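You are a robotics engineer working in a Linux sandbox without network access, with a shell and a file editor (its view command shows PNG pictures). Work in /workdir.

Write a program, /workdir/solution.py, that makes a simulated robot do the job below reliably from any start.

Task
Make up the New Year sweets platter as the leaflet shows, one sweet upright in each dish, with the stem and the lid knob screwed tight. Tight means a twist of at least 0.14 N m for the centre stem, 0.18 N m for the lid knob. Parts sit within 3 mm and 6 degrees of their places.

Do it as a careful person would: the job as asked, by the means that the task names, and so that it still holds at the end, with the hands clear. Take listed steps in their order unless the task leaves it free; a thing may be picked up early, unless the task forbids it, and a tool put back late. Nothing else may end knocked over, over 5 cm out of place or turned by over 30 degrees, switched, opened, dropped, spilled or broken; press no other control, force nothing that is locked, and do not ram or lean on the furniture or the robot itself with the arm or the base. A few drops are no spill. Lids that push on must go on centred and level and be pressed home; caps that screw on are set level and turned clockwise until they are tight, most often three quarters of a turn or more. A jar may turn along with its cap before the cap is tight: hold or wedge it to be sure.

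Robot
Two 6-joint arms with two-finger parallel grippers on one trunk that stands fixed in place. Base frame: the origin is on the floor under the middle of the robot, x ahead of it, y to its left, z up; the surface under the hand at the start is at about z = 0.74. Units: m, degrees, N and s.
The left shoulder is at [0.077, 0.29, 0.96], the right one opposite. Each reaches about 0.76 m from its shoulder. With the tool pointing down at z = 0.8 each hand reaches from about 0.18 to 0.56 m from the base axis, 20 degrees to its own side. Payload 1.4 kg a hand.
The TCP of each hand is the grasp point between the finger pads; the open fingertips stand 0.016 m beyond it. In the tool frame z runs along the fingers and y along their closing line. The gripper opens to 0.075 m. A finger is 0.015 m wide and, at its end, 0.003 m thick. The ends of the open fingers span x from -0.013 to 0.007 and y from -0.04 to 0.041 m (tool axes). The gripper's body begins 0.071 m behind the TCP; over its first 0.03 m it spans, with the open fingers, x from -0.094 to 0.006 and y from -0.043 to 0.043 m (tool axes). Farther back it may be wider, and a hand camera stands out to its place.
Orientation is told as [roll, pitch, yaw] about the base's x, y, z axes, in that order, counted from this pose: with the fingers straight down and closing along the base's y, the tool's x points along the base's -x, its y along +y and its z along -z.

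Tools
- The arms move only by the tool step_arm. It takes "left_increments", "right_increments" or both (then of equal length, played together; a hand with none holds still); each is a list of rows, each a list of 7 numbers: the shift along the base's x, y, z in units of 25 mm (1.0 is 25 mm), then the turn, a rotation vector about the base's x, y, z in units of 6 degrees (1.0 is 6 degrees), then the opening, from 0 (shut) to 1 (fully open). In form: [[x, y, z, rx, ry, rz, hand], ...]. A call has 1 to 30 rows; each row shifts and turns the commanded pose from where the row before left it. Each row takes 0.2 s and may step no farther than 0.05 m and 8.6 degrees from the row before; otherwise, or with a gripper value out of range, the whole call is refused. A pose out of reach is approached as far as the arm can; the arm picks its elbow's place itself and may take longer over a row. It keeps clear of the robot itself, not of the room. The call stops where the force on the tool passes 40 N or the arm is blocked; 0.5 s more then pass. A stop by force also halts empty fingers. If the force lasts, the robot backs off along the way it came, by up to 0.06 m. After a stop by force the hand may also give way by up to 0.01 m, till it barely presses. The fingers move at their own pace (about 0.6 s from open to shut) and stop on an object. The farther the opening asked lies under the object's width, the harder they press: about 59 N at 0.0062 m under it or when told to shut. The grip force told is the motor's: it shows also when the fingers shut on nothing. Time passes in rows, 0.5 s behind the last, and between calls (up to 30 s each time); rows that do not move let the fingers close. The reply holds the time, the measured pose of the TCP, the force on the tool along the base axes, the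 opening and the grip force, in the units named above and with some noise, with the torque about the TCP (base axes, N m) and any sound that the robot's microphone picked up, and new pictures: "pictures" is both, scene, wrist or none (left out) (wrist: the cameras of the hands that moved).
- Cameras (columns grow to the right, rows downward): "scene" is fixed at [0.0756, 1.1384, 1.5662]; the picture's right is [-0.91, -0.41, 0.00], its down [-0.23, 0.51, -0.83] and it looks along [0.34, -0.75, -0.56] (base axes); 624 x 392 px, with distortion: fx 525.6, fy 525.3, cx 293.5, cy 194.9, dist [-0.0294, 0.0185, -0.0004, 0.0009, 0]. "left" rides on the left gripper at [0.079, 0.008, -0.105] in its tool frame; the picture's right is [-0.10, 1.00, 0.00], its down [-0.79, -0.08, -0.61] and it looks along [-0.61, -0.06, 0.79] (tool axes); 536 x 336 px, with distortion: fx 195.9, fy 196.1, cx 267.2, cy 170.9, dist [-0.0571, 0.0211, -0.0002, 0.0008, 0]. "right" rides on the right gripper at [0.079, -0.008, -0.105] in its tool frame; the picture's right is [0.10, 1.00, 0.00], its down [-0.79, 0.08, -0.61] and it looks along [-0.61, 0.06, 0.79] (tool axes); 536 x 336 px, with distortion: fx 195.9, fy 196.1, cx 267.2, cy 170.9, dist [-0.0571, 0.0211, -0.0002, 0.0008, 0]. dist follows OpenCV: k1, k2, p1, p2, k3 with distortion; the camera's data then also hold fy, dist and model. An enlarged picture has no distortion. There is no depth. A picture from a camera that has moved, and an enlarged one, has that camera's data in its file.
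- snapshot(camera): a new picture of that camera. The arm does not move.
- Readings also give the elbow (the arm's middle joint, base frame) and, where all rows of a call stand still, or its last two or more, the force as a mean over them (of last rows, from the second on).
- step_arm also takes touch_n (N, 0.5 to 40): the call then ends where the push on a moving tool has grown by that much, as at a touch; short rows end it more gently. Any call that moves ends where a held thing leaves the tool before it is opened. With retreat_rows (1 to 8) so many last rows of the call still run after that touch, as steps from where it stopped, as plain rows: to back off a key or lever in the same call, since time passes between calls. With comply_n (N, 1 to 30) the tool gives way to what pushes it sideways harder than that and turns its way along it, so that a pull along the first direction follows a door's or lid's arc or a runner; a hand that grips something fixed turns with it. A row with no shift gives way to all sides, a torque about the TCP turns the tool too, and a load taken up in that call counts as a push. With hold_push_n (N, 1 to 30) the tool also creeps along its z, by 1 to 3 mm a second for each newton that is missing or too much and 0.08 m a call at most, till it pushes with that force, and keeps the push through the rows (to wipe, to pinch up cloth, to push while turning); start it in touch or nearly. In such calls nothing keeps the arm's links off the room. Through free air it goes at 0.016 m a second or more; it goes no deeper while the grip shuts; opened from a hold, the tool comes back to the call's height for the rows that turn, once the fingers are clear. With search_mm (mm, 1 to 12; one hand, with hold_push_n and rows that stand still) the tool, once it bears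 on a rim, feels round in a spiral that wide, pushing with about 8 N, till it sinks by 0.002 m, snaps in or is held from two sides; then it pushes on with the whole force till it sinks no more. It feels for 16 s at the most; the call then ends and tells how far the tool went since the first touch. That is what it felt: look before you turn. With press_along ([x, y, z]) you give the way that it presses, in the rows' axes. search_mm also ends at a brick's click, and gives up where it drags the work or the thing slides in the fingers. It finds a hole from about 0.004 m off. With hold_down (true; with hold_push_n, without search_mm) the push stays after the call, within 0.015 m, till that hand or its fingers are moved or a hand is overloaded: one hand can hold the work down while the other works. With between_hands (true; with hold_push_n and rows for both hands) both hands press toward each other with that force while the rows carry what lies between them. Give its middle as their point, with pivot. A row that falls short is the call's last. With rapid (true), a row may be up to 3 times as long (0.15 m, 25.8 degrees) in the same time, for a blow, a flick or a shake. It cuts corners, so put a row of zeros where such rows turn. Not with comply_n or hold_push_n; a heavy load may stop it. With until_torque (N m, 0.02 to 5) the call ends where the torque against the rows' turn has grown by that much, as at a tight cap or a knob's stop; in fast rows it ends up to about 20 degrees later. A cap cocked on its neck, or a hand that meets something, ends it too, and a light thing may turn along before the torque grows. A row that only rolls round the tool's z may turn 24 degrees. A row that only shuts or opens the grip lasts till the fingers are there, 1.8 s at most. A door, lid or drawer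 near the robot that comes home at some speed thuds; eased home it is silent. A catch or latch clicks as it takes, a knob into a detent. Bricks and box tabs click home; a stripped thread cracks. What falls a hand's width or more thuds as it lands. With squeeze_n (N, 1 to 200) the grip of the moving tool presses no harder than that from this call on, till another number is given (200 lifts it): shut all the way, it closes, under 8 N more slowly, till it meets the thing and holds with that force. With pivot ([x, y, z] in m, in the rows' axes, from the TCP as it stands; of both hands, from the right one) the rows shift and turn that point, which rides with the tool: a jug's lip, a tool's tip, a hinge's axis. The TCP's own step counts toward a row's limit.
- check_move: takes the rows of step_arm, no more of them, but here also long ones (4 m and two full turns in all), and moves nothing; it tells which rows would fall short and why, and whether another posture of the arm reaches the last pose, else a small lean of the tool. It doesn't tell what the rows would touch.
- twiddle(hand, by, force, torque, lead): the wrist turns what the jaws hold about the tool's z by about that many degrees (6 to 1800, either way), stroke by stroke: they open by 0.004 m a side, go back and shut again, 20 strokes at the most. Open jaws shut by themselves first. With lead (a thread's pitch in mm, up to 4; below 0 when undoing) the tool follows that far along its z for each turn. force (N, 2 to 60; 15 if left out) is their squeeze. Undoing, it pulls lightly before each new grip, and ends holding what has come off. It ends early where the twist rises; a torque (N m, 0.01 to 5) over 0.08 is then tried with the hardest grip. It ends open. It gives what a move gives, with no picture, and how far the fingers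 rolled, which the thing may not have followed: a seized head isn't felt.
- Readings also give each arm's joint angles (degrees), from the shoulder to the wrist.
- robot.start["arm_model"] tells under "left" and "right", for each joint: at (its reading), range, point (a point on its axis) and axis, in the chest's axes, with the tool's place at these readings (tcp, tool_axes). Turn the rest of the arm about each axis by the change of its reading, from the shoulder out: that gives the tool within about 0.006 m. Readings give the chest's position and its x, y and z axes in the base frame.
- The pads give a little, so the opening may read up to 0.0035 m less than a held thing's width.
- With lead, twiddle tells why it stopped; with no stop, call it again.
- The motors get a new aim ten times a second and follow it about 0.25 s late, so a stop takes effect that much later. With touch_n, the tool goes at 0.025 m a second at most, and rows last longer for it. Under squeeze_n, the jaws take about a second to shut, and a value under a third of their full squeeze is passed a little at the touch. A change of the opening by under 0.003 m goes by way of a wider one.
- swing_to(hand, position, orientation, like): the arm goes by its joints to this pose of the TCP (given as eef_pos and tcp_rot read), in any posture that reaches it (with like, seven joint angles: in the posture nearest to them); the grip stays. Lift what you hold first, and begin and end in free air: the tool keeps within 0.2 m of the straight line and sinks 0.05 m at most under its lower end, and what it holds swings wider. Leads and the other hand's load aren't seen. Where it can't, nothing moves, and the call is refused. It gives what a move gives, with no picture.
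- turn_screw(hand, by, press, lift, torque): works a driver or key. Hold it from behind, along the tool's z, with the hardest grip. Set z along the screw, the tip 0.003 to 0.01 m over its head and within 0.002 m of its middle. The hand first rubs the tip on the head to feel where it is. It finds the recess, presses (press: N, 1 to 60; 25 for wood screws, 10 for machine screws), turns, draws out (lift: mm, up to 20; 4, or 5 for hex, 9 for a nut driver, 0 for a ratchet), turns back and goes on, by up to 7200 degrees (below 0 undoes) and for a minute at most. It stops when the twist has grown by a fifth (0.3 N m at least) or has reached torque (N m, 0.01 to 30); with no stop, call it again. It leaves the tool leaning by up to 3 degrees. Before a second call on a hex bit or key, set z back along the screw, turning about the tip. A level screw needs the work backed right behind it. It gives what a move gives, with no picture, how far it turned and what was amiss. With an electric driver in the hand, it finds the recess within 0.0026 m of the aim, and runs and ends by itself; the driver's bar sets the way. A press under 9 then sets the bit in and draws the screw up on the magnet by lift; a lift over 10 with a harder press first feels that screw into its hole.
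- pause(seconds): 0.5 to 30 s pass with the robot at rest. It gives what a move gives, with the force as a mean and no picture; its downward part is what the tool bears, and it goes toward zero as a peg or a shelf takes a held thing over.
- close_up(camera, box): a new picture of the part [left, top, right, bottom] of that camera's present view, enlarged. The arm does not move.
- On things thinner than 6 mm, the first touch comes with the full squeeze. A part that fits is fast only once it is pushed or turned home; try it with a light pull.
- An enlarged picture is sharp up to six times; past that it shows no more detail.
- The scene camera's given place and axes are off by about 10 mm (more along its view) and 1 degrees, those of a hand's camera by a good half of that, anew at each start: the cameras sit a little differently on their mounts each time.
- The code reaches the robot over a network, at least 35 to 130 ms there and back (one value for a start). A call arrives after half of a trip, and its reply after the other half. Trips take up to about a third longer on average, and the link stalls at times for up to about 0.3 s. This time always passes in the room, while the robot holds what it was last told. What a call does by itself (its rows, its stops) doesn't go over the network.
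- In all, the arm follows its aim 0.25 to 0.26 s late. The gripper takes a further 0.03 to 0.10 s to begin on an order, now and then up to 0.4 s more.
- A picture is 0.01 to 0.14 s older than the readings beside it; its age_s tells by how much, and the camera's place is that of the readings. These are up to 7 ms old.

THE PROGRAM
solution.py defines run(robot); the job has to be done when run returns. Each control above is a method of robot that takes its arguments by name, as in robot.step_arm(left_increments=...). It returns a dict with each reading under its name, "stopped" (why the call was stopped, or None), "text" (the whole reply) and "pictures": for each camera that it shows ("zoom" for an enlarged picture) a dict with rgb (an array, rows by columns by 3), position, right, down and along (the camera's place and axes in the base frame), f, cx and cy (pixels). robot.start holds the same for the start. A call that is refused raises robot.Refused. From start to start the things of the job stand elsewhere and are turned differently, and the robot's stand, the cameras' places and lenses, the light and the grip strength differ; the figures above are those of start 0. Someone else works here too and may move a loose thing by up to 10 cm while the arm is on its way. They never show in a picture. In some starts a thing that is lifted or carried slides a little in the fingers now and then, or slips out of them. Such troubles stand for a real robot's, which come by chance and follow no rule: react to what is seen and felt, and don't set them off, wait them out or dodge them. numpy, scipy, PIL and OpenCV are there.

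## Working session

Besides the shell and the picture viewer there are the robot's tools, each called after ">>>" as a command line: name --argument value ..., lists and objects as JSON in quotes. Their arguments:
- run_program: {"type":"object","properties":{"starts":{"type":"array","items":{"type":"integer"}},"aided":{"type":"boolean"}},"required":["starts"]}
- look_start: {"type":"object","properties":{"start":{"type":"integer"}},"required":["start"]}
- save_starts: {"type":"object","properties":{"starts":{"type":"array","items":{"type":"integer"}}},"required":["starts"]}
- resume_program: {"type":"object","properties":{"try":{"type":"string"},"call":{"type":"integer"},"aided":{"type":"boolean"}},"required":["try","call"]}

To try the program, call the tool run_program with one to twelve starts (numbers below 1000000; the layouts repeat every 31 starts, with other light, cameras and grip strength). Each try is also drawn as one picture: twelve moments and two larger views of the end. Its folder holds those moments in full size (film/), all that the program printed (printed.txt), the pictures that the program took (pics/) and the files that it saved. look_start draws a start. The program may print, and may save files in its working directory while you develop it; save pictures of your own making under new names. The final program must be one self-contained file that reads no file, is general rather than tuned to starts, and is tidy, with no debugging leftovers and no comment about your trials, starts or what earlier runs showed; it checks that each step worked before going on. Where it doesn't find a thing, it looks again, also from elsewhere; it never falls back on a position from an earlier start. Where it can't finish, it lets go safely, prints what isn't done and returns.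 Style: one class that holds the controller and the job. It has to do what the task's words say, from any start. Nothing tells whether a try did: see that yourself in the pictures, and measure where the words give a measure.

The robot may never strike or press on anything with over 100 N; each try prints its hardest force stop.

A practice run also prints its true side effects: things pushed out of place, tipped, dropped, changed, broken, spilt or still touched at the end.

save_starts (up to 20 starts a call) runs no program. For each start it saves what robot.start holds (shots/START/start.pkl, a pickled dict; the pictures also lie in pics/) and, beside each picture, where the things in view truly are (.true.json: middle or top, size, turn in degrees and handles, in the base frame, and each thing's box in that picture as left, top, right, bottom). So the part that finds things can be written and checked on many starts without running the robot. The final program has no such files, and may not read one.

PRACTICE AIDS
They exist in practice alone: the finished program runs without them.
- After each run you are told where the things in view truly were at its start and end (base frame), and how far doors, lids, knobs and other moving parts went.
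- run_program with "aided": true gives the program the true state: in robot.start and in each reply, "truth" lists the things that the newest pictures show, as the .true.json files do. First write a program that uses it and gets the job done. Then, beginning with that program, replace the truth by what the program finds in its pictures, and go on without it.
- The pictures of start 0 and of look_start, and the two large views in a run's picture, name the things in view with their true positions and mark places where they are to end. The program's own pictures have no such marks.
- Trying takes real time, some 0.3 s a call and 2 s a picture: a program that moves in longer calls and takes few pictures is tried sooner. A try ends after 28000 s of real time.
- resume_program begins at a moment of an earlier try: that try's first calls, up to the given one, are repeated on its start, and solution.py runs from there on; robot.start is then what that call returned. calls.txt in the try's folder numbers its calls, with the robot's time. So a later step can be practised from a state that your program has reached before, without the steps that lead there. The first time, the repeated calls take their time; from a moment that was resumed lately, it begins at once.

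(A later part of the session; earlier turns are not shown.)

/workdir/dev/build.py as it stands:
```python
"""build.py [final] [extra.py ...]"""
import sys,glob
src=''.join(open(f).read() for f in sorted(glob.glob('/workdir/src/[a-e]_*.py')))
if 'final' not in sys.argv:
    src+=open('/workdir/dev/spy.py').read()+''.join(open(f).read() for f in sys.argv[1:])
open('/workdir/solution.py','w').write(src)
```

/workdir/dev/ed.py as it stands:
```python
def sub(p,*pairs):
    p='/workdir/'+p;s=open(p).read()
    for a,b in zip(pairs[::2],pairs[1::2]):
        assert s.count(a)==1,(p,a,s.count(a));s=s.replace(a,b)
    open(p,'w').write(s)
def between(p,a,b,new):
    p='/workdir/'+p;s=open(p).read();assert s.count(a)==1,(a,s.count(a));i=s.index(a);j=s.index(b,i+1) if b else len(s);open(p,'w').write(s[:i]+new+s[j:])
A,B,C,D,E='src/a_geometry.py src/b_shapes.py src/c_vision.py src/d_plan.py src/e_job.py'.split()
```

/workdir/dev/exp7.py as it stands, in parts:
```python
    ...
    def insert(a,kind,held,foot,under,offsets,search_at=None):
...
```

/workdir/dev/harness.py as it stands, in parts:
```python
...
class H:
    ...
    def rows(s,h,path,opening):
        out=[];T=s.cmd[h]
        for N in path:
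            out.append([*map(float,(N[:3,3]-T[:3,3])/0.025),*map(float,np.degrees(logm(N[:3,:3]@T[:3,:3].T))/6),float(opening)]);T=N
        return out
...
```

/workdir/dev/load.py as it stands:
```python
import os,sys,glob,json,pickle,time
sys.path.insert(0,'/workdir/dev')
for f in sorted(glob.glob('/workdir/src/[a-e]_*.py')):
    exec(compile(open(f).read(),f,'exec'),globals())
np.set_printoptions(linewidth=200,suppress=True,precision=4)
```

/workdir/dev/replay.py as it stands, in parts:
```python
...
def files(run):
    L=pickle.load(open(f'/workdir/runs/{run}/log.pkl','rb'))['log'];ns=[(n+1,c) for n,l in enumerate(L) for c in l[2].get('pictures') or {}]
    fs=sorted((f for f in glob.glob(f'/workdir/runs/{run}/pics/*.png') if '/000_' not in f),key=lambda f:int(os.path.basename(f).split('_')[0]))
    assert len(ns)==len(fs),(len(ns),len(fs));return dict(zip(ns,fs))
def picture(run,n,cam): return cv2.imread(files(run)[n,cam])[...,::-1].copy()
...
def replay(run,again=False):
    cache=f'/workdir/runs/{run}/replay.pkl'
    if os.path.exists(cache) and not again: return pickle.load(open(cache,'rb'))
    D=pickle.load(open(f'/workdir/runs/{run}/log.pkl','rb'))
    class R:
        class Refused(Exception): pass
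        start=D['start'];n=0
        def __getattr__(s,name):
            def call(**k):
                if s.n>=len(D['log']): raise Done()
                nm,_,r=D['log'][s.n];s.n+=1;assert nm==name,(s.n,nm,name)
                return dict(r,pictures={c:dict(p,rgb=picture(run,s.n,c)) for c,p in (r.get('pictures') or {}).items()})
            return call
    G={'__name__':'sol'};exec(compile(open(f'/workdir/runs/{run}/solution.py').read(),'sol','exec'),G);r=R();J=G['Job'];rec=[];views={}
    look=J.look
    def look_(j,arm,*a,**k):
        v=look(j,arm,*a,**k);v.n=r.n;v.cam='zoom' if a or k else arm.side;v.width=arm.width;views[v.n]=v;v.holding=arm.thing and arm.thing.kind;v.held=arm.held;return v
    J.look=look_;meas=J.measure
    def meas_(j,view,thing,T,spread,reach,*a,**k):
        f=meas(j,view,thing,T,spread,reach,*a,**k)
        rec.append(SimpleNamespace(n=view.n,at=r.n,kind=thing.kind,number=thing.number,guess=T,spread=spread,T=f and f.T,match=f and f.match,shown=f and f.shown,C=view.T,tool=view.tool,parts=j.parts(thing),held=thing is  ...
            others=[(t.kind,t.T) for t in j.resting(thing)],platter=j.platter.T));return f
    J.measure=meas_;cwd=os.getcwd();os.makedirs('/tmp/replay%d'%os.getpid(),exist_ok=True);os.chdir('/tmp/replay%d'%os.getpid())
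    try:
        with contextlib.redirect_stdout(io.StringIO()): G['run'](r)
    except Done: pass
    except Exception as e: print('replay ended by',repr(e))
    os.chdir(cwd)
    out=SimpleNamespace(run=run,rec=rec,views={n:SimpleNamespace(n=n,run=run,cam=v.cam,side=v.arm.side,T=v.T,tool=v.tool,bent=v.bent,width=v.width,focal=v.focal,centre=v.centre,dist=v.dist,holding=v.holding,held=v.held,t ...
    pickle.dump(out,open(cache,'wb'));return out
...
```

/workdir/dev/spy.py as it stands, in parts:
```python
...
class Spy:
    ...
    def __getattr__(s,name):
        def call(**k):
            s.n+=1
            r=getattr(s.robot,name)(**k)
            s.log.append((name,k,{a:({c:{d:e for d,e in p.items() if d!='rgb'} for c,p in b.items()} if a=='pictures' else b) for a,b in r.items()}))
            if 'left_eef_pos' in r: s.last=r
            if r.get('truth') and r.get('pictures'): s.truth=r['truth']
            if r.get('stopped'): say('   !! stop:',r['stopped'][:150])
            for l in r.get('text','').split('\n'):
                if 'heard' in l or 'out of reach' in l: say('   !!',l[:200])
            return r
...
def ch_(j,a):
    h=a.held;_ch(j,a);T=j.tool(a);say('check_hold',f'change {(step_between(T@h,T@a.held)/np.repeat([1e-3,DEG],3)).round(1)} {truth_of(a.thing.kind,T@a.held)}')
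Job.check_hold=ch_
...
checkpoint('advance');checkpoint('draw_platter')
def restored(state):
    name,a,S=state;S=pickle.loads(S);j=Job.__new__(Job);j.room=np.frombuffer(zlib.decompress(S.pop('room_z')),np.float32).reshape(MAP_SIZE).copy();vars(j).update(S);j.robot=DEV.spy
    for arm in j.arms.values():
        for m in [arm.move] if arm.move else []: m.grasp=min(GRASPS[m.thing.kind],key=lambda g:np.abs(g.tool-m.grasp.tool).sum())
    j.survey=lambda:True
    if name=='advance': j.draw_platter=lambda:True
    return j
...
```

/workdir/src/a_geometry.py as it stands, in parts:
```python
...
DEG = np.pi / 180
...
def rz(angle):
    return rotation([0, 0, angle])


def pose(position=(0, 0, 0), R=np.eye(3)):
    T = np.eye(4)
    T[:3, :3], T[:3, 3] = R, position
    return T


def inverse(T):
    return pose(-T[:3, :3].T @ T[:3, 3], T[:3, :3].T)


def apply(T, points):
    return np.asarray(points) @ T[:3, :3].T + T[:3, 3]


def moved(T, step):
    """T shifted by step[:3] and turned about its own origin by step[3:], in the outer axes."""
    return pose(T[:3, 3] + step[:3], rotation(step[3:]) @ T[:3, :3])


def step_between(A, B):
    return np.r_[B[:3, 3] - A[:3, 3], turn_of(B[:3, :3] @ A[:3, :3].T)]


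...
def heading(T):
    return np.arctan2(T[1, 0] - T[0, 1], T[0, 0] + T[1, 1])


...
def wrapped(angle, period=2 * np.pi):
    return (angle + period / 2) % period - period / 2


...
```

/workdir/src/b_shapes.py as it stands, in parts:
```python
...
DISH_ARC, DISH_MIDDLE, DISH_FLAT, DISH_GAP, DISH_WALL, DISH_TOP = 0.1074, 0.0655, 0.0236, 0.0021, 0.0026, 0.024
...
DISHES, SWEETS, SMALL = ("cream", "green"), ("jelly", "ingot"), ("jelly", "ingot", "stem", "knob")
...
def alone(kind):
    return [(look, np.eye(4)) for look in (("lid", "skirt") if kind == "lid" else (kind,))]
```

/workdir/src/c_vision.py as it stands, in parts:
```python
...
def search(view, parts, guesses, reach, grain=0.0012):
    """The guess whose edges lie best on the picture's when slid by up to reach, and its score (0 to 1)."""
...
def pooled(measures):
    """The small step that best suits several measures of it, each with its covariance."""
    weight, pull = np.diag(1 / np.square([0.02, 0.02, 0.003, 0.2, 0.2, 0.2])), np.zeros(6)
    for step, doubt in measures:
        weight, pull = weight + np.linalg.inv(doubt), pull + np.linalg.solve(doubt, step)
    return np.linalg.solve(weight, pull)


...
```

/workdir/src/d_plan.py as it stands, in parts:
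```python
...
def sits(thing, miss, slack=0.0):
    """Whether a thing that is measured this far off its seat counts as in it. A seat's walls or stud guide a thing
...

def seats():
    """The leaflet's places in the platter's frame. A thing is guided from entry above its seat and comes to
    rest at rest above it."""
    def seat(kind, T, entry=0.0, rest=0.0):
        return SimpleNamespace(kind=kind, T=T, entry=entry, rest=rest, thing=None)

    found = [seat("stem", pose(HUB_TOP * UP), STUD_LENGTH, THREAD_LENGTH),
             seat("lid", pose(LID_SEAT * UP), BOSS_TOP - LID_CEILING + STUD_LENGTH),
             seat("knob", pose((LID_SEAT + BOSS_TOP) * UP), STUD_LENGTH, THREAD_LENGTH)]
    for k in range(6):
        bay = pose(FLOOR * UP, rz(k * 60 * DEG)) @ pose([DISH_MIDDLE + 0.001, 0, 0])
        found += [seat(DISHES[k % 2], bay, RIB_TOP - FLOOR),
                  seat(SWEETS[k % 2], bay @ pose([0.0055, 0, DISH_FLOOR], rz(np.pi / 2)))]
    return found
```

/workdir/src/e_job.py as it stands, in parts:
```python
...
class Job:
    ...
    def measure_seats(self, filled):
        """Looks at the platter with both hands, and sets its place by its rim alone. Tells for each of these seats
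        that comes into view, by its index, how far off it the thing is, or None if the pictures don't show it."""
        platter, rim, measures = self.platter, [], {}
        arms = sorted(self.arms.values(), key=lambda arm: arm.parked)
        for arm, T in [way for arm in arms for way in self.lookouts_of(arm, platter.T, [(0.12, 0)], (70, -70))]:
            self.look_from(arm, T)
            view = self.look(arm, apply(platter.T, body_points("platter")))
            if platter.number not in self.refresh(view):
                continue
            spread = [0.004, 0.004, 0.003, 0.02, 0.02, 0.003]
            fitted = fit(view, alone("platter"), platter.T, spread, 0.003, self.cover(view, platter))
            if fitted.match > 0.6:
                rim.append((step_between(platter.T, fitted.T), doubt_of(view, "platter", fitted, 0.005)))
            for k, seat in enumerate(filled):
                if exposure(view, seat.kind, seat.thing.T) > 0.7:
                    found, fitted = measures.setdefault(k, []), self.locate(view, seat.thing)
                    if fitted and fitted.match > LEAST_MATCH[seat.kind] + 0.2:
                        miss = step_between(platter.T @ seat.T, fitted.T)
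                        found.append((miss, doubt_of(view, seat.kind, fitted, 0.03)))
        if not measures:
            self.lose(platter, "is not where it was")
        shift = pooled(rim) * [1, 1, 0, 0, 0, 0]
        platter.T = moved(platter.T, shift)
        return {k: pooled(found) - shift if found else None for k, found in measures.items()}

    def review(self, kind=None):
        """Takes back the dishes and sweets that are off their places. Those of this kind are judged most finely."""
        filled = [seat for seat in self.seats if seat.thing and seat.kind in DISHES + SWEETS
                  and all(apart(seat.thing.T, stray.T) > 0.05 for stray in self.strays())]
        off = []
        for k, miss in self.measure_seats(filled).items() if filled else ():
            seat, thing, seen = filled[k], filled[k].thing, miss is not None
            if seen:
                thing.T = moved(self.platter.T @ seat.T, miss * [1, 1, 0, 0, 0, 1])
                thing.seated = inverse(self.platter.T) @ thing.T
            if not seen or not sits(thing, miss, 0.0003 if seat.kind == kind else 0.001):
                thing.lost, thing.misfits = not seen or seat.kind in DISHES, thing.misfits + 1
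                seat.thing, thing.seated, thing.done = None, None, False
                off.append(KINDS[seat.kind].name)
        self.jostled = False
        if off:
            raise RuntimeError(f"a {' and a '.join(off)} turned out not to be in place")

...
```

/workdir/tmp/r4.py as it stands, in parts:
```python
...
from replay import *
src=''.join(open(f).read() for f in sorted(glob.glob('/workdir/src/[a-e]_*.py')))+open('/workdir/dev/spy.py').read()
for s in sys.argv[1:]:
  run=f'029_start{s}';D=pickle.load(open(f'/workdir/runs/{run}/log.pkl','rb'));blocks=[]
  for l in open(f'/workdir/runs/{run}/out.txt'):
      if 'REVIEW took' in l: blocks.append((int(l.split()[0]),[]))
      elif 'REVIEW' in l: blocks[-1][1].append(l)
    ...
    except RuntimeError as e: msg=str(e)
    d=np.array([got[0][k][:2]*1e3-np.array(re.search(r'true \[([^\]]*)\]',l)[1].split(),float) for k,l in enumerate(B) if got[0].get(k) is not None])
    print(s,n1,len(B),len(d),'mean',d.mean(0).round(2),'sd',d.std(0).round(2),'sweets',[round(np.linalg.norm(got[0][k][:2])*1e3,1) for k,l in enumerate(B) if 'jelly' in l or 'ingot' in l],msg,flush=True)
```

View /workdir/tmp/v.png

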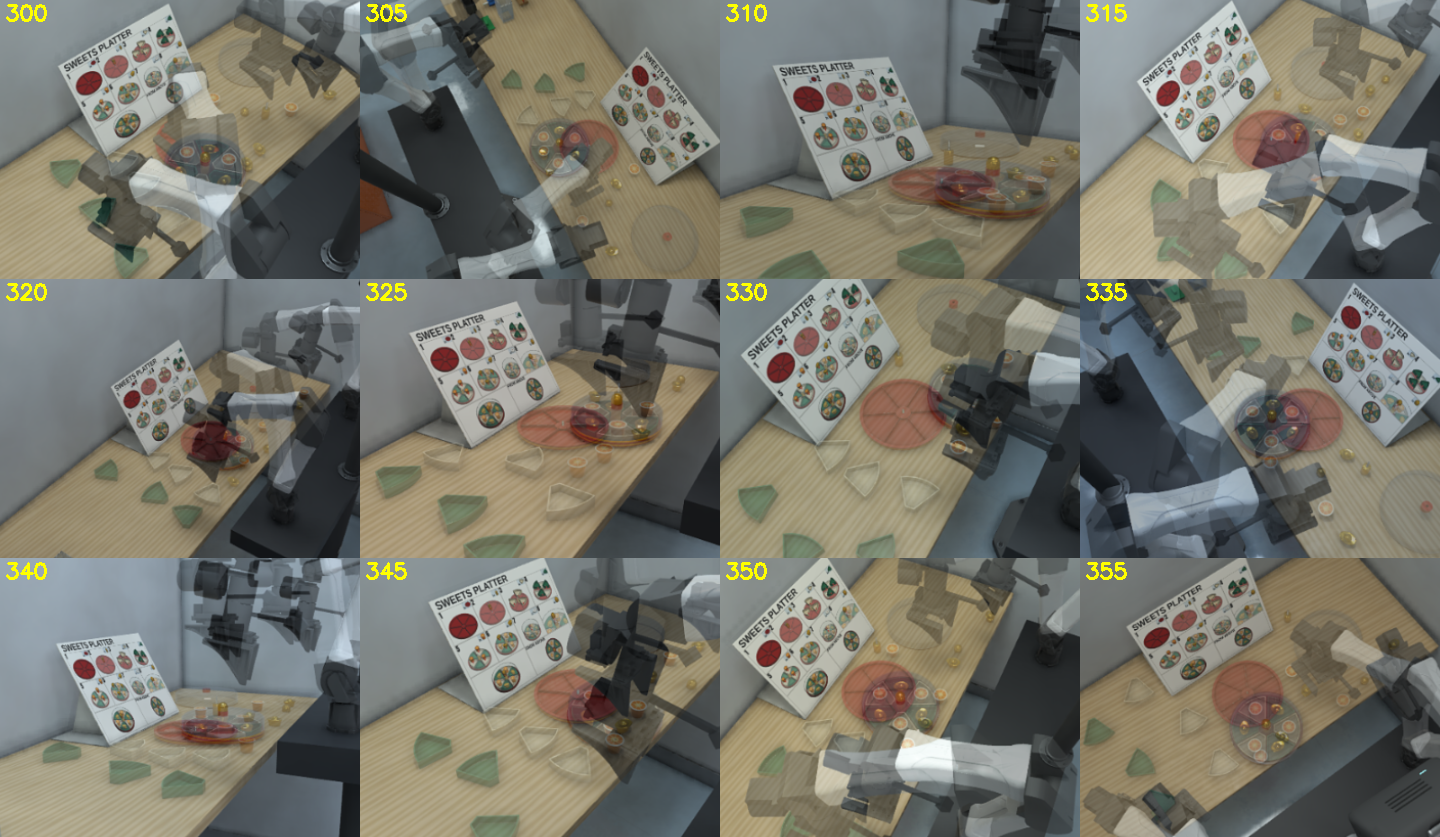

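```bash
cd /workdir && cat > tmp/y1.py <<'EOF'
exec(open('/workdir/dev/load.py').read())
O=['cream','jelly','green','ingot']*3;A=[]
for fn in ('tmp/end026.txt','tmp/end030.txt'):
  for line in open(fn):
    if ':' not in line: continue
    name,rest=line.split(':');rows=[list(map(float,r.split())) for r in rest.split(';')]
    if name=='26': continue
    p=rows[0];yaw=p[3]+90;d=[];s=[];dy=[];rs=[]
    for k,r in zip(O,rows[1:13]):
        a=wrapped(np.arctan2(r[1]-p[1],r[0]-p[0])/DEG-yaw,60)
        (d if k in DISHES else s).append(a)
        if k in DISHES: dy.append(wrapped(r[3]+90-yaw,60))
        else: rs.append(np.hypot(r[1]-p[1],r[0]-p[0]))
    A.append((np.mean(d),np.mean(dy),np.mean(s),np.mean(d[::2]),np.std(d)));print(name,'dish bearing %.2f (cream %.2f, sd %.2f) dish yaw %.2f | sweets bearing %.2f  r %.1f'%(np.mean(d),np.mean(d[::2]),np.std(d),np.mean(dy),np.mean(s),np.mean(rs)))
A=np.array(A);print('rms',np.sqrt((A**2).mean(0)).round(2),'sweets - dishes rms',np.sqrt(((A[:,2]-A[:,0])**2).mean()).round(2))
EOF
python3 tmp/y1.py
```

```text
20 dish bearing -0.65 (cream -0.45, sd 0.64) dish yaw -0.67 | sweets bearing -0.36  r 71.5
21 dish bearing -0.42 (cream -0.51, sd 0.46) dish yaw -0.17 | sweets bearing -0.12  r 71.8
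22 dish bearing -0.04 (cream 0.05, sd 1.08) dish yaw -0.17 | sweets bearing 0.21  r 71.8
23 dish bearing -0.02 (cream 0.06, sd 0.52) dish yaw 0.33 | sweets bearing 0.13  r 72.0
24 dish bearing 0.08 (cream 0.37, sd 0.97) dish yaw 0.17 | sweets bearing -0.84  r 72.3
25 dish bearing 0.17 (cream -0.03, sd 0.77) dish yaw 0.33 | sweets bearing 0.45  r 72.4
27 dish bearing -0.45 (cream -0.22, sd 0.77) dish yaw -0.33 | sweets bearing -0.34  r 71.5
28 dish bearing -0.70 (cream -0.68, sd 0.63) dish yaw -0.17 | sweets bearing -0.65  r 71.9
29 dish bearing -0.40 (cream -0.41, sd 1.01) dish yaw 0.00 | sweets bearing 0.40  r 71.5
30 dish bearing -0.07 (cream -0.00, sd 0.43) dish yaw -0.17 | sweets bearing 0.05  r 72.4
144 dish bearing -0.21 (cream -0.21, sd 0.50) dish yaw -0.33 | sweets bearing -0.43  r 72.5
300 dish bearing -0.73 (cream -0.71, sd 0.58) dish yaw 0.00 | sweets bearing -0.26  r 72.2
305 dish bearing 0.40 (cream 0.47, sd 0.72) dish yaw 0.67 | sweets bearing 0.34  r 71.6
310 dish bearing -0.43 (cream -0.23, sd 0.95) dish yaw 0.00 | sweets bearing 0.14  r 72.0
315 dish bearing 0.57 (cream 0.84, sd 0.48) dish yaw 0.17 | sweets bearing 1.63  r 71.6
320 dish bearing 0.33 (cream 0.63, sd 0.55) dish yaw 0.33 | sweets bearing 0.93  r 71.7
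325 dish bearing 0.28 (cream 0.34, sd 0.16) dish yaw 0.50 | sweets bearing 0.57  r 71.4
330 dish bearing -0.33 (cream -0.52, sd 0.44) dish yaw -0.17 | sweets bearing -0.19  r 72.0
335 dish bearing -0.62 (cream -0.80, sd 0.42) dish yaw -0.33 | sweets bearing 0.05  r 72.0
340 dish bearing 0.13 (cream 0.58, sd 0.73) dish yaw 0.00 | sweets bearing 0.04  r 72.2
345 dish bearing -0.06 (cream 0.02, sd 1.04) dish yaw -0.17 | sweets bearing -0.23  r 71.9
350 dish bearing -0.24 (cream -0.29, sd 0.84) dish yaw 0.00 | sweets bearing -0.55  r 71.9
355 dish bearing -0.43 (cream -0.12, sd 0.40) dish yaw -0.33 | sweets bearing 0.04  r 71.4
rms [0.4  0.3  0.53 0.45 0.7 ] sweets - dishes rms 0.46
```

```bash
cd /workdir && cat > tmp/ed17.py <<'EOF'
import sys;sys.path.insert(0,'/workdir/dev')
from ed import *
sub(E,'''        """Looks at the platter with both hands, and sets its place by its rim alone. Tells for each of these seats
        that comes into view, by its index, how far off it the thing is, or None if the pictures don't show it."""
''','''        """Looks at the platter with both hands, and sets its place by its rim and its heading by its dishes.
        Tells each of these seats that comes into view with its thing's pose, None if the pictures don't show it."""
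''','''        shift = pooled(rim) * [1, 1, 0, 0, 0, 0]
        platter.T = moved(platter.T, shift)
        return {k: pooled(found) - shift if found else None for k, found in measures.items()}
''','''        seen = [(filled[k], moved(platter.T @ filled[k].T, pooled(found)) if found else None)
                for k, found in measures.items()]
        platter.T = moved(platter.T, pooled(rim) * [1, 1, 0, 0, 0, 0])
        dishes = [(seat, inverse(platter.T) @ T) for seat, T in seen if seat.kind in DISHES and T is not None]
        slews = [slew(seat, T) for seat, T in dishes if sits(seat.thing, step_between(seat.T, T))]
        platter.T = platter.T @ pose(R=rz(sum(slews) / (len(slews) + 1)))
        return seen
''','''        for k, miss in self.measure_seats(filled).items() if filled else ():
            seat, thing, seen = filled[k], filled[k].thing, miss is not None
            if seen:
                thing.T = moved(self.platter.T @ seat.T, miss * [1, 1, 0, 0, 0, 1])
                thing.seated = inverse(self.platter.T) @ thing.T
            if not seen or not sits(thing, miss, 0.0003 if seat.kind == kind else 0.001):
                thing.lost, thing.misfits = not seen or seat.kind in DISHES, thing.misfits + 1
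''','''        for seat, T in self.measure_seats(filled) if filled else ():
            thing, place = seat.thing, self.platter.T @ seat.T
            if T is not None:
                thing.T = moved(place, step_between(place, T) * [1, 1, 0, 0, 0, 1])
                thing.seated = inverse(self.platter.T) @ thing.T
            if T is None or not sits(thing, step_between(place, T), 0.0003 if seat.kind == kind else 0.001):
                thing.lost, thing.misfits = T is None or seat.kind in DISHES, thing.misfits + 1
''')
sub(D,'''def seats():
''','''def slew(seat, T):
    """By how much a dish at T, in the platter's frame, lies turned from its seat about the platter's middle."""
    x, y, _ = rz(-heading(seat.T)) @ apply(T, [DISH_ARC - DISH_MIDDLE, 0, 0])
    return np.arctan2(y, x)


def seats():
''')
EOF
python3 tmp/ed17.py && cat > tmp/r5.py <<'EOF'
"""runs the new review on the logged pictures of run 029, with the heading believed as it was and 1.5 deg off"""
import sys,pickle,io,re,glob
sys.path.insert(0,'/workdir/dev')
from replay import *
src=''.join(open(f).read() for f in sorted(glob.glob('/workdir/src/[a-e]_*.py')))+open('/workdir/dev/spy.py').read()
for s in sys.argv[1:]:
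  run=f'029_start{s}';D=pickle.load(open(f'/workdir/runs/{run}/log.pkl','rb'));blocks=[]
  for l in open(f'/workdir/runs/{run}/out.txt'):
      if 'REVIEW took' in l: blocks.append((int(l.split()[0]),[]))
      elif 'REVIEW' in l: blocks[-1][1].append(l)
  for n1,B in blocks:
   out=f'{s} {n1:4d} n={len(B):2d}'
   for bias in (0,1.5):
    n0=max(n for n in D['states'] if n<n1)
    class R:
        class Refused(Exception): pass
        start=D['start'];n=n0
        def __getattr__(s,name):
            def call(**k):
                nm,_,r=D['log'][s.n];s.n+=1;assert nm==name,(s.n,nm,name)
                return dict(r,pictures={c:dict(p,rgb=picture(run,s.n,c)) for c,p in (r.get('pictures') or {}).items()})
            return call
    G={'__name__':'sol'};exec(compile(src,'sol','exec'),G)
    G['DEV'].spy=G['Spy'](R());G['DEV'].out=io.StringIO()
    j=G['restored'](D['states'][n0]);J=G['Job'];ms=J.measure_seats;got=[];Z=G['pose'](R=G['rz'](bias*G['DEG']))
    lo=J.lookouts_of;P0=j.platter.T.copy();J.lookouts_of=lambda j,a,near,*x:lo(j,a,P0,*x)
    j.platter.T=j.platter.T@Z
    for t in j.things:
        if t.seated is not None: t.seated=Z.T@t.seated
    J.measure_seats=lambda j,f:(got.append((f,ms(j,f))),got[-1][1])[1];msg=''
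    try: j.review(None if j.jostled else D['states'][n0][1][0])
    except RuntimeError as e: msg=str(e)[:16]
    filled,seen=got[0];d=[];tang=[]
    for seat,T in seen:
        k=[f is seat for f in filled].index(True);place=j.platter.T@seat.T
        e=G['step_between'](place,T)[:2]*1e3-np.array(re.search(r'true \[([^\]]*)\]',B[k])[1].split(),float);r=(place-j.platter.T)[:2,3]*1e3
        d.append(e);tang.append((r[0]*e[1]-r[1]*e[0])/(r@r)/G['DEG'])
    out+=f' | bias {bias}: turned {(G["heading"](j.platter.T)-G["heading"](P0))/G["DEG"]:5.2f} heading error {-np.mean(tang):5.2f} sd {np.std(d,0).round(2)} {msg:16s}'
   print(out,flush=True)
EOF
(python3 tmp/r5.py 245 243 > tmp/r5a.txt 2>&1 & python3 tmp/r5.py 242 250 > tmp/r5b.txt 2>&1; wait); cat tmp/r5a.txt tmp/r5b.txt
```

```text
245  262 n= 3 | bias 0: turned  0.04 heading error  0.32 sd [0.18 0.47]                  | bias 1.5: turned  0.43 heading error  0.70 sd [0.4  0.78]                 
245  354 n= 4 | bias 0: turned  0.47 heading error  0.27 sd [0.26 0.38]                  | bias 1.5: turned  0.77 heading error  0.57 sd [0.46 0.59]                 
245  558 n= 5 | bias 0: turned -0.03 heading error  0.30 sd [0.31 0.32]                  | bias 1.5: turned  0.22 heading error  0.56 sd [0.48 0.52]                 
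245  619 n= 6 | bias 0: turned  0.13 heading error  0.42 sd [0.41 0.35]                  | bias 1.5: turned  0.34 heading error  0.63 sd [0.57 0.52]                 
245  713 n= 9 | bias 0: turned  0.02 heading error  0.44 sd [0.48 0.41]                  | bias 1.5: turned  0.23 heading error  0.66 sd [0.64 0.57]                 
245  784 n= 9 | bias 0: turned  0.44 heading error  0.43 sd [0.43 0.4 ]                  | bias 1.5: turned  0.65 heading error  0.65 sd [0.6  0.56]                 
245  929 n=12 | bias 0: turned  0.38 heading error  0.45 sd [0.45 0.47] a chocolate ingo | bias 1.5: turned  0.60 heading error  0.67 sd [0.62 0.63] a chocolate ingo
245 1003 n=12 | bias 0: turned  0.44 heading error  0.47 sd [0.53 0.44] a chocolate ingo | bias 1.5: turned  0.66 heading error  0.68 sd [0.7 0.6] a chocolate ingo
243  367 n= 6 | bias 0: turned  0.19 heading error  0.28 sd [0.42 0.71] a cream dish tur | bias 1.5: turned  0.44 heading error  0.52 sd [0.67 0.98] a cream dish tur
243  430 n= 6 | bias 0: turned  0.04 heading error  0.26 sd [0.3  0.39]                  | bias 1.5: turned  0.26 heading error  0.47 sd [0.46 0.49]                 
243  544 n= 9 | bias 0: turned  0.38 heading error  0.21 sd [0.27 0.37] a jelly cup turn | bias 1.5: turned  0.60 heading error  0.43 sd [0.38 0.5 ]                 
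243  591 n= 9 | bias 0: turned  0.31 heading error  0.18 sd [0.25 0.37]                  | bias 1.5: turned  0.52 heading error  0.40 sd [0.37 0.48]                 
243  744 n=12 | bias 0: turned  0.40 heading error  0.23 sd [0.27 0.38] a chocolate ingo | bias 1.5: turned  0.62 heading error  0.44 sd [0.4  0.51] a chocolate ingo
243  785 n=12 | bias 0: turned  0.40 heading error  0.21 sd [0.26 0.42] a chocolate ingo | bias 1.5: turned  0.62 heading error  0.40 sd [0.37 0.52] a chocolate ingo
242  381 n= 3 | bias 0: turned -0.22 heading error -0.18 sd [0.13 0.22] a cream dish tur | bias 1.5: turned  0.29 heading error  0.34 sd [0.29 0.3 ] a cream dish tur
242  454 n= 3 | bias 0: turned -0.56 heading error -0.18 sd [0.48 0.14]                  | bias 1.5: turned -0.18 heading error  0.20 sd [0.41 0.29]                 
242  544 n= 4 | bias 0: turned -0.63 heading error -0.02 sd [0.37 0.14]                  | bias 1.5: turned -0.34 heading error  0.29 sd [0.39 0.32]                 
242  695 n= 6 | bias 0: turned -0.46 heading error -0.28 sd [0.38 0.43]                  | bias 1.5: turned -0.25 heading error -0.07 sd [0.34 0.33]                 
242  784 n= 9 | bias 0: turned  0.17 heading error -0.23 sd [0.32 0.39] a jelly cup turn | bias 1.5: turned  0.39 heading error -0.01 sd [0.29 0.33] a jelly cup turn
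242  832 n= 9 | bias 0: turned -0.67 heading error -0.25 sd [0.4  0.41]                  | bias 1.5: turned -0.46 heading error -0.04 sd [0.38 0.31]                 
242  960 n=12 | bias 0: turned -0.74 heading error -0.25 sd [0.34 0.47] a chocolate ingo | bias 1.5: turned -0.53 heading error -0.03 sd [0.36 0.35]                 
250  364 n= 6 | bias 0: turned -0.05 heading error -0.38 sd [0.23 0.95] a cream dish tur | bias 1.5: turned  0.20 heading error -0.13 sd [0.2  0.86] a cream dish tur
250  430 n= 6 | bias 0: turned  0.76 heading error -0.24 sd [0.29 0.32]                  | bias 1.5: turned  0.98 heading error -0.03 sd [0.19 0.27]                 
250  521 n= 9 | bias 0: turned  0.14 heading error -0.21 sd [0.3  0.29] a jelly cup turn | bias 1.5: turned  0.36 heading error  0.00 sd [0.19 0.28] a jelly cup turn
250  563 n= 9 | bias 0: turned  0.68 heading error -0.28 sd [0.32 0.37]                  | bias 1.5: turned  0.89 heading error -0.07 sd [0.22 0.29]                 
250  675 n=12 | bias 0: turned -0.36 heading error -0.30 sd [0.34 0.36] a chocolate ingo | bias 1.5: turned -0.15 heading error -0.09 sd [0.22 0.27] a chocolate ingo
250  721 n=12 | bias 0: turned -0.34 heading error -0.25 sd [0.34 0.37]                  | bias 1.5: turned -0.12 heading error -0.05 sd [0.26 0.31]                 
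```

```bash
cd /workdir && python3 dev/build.py final && python3 -c "
import solution" && awk 'length>120' solution.py | wc -l && diff old/final2/solution.py solution.py; mkdir -p old/final3 && cp solution.py old/final3/ && cp -r src old/src13_final3; rm -rf __pycache__
```

```text
0
872a873,878
> def slew(seat, T):
>     """By how much a dish at T, in the platter's frame, lies turned from its seat about the platter's middle."""
>     x, y, _ = rz(-heading(seat.T)) @ apply(T, [DISH_ARC - DISH_MIDDLE, 0, 0])
>     return np.arctan2(y, x)
> 
> 
1644,1645c1650,1651
<         """Looks at the platter with both hands, and sets its place by its rim alone. Tells for each of these seats
<         that comes into view, by its index, how far off it the thing is, or None if the pictures don't show it."""
---
>         """Looks at the platter with both hands, and sets its place by its rim and its heading by its dishes.
>         Tells each of these seats that comes into view with its thing's pose, None if the pictures don't show it."""
1665,1667c1671,1677
<         shift = pooled(rim) * [1, 1, 0, 0, 0, 0]
<         platter.T = moved(platter.T, shift)
<         return {k: pooled(found) - shift if found else None for k, found in measures.items()}
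---
>         seen = [(filled[k], moved(platter.T @ filled[k].T, pooled(found)) if found else None)
>                 for k, found in measures.items()]
>         platter.T = moved(platter.T, pooled(rim) * [1, 1, 0, 0, 0, 0])
>         dishes = [(seat, inverse(platter.T) @ T) for seat, T in seen if seat.kind in DISHES and T is not None]
>         slews = [slew(seat, T) for seat, T in dishes if sits(seat.thing, step_between(seat.T, T))]
>         platter.T = platter.T @ pose(R=rz(sum(slews) / (len(slews) + 1)))
>         return seen
1674,1677c1684,1687
<         for k, miss in self.measure_seats(filled).items() if filled else ():
<             seat, thing, seen = filled[k], filled[k].thing, miss is not None
<             if seen:
<                 thing.T = moved(self.platter.T @ seat.T, miss * [1, 1, 0, 0, 0, 1])
---
>         for seat, T in self.measure_seats(filled) if filled else ():
>             thing, place = seat.thing, self.platter.T @ seat.T
>             if T is not None:
>                 thing.T = moved(place, step_between(place, T) * [1, 1, 0, 0, 0, 1])
1679,1680c1689,1690
<             if not seen or not sits(thing, miss, 0.0003 if seat.kind == kind else 0.001):
<                 thing.lost, thing.misfits = not seen or seat.kind in DISHES, thing.misfits + 1
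---
>             if T is None or not sits(thing, step_between(place, T), 0.0003 if seat.kind == kind else 0.001):
>                 thing.lost, thing.misfits = T is None or seat.kind in DISHES, thing.misfits + 1
```

```bash
cd /workdir; cmp solution.py old/final3/solution.py && echo same; wc solution.py; ls
```

```text
same
  1952  13075 104048 solution.py
dev
old
pics
runs
shots
solution.py
src
start0
tmp
```

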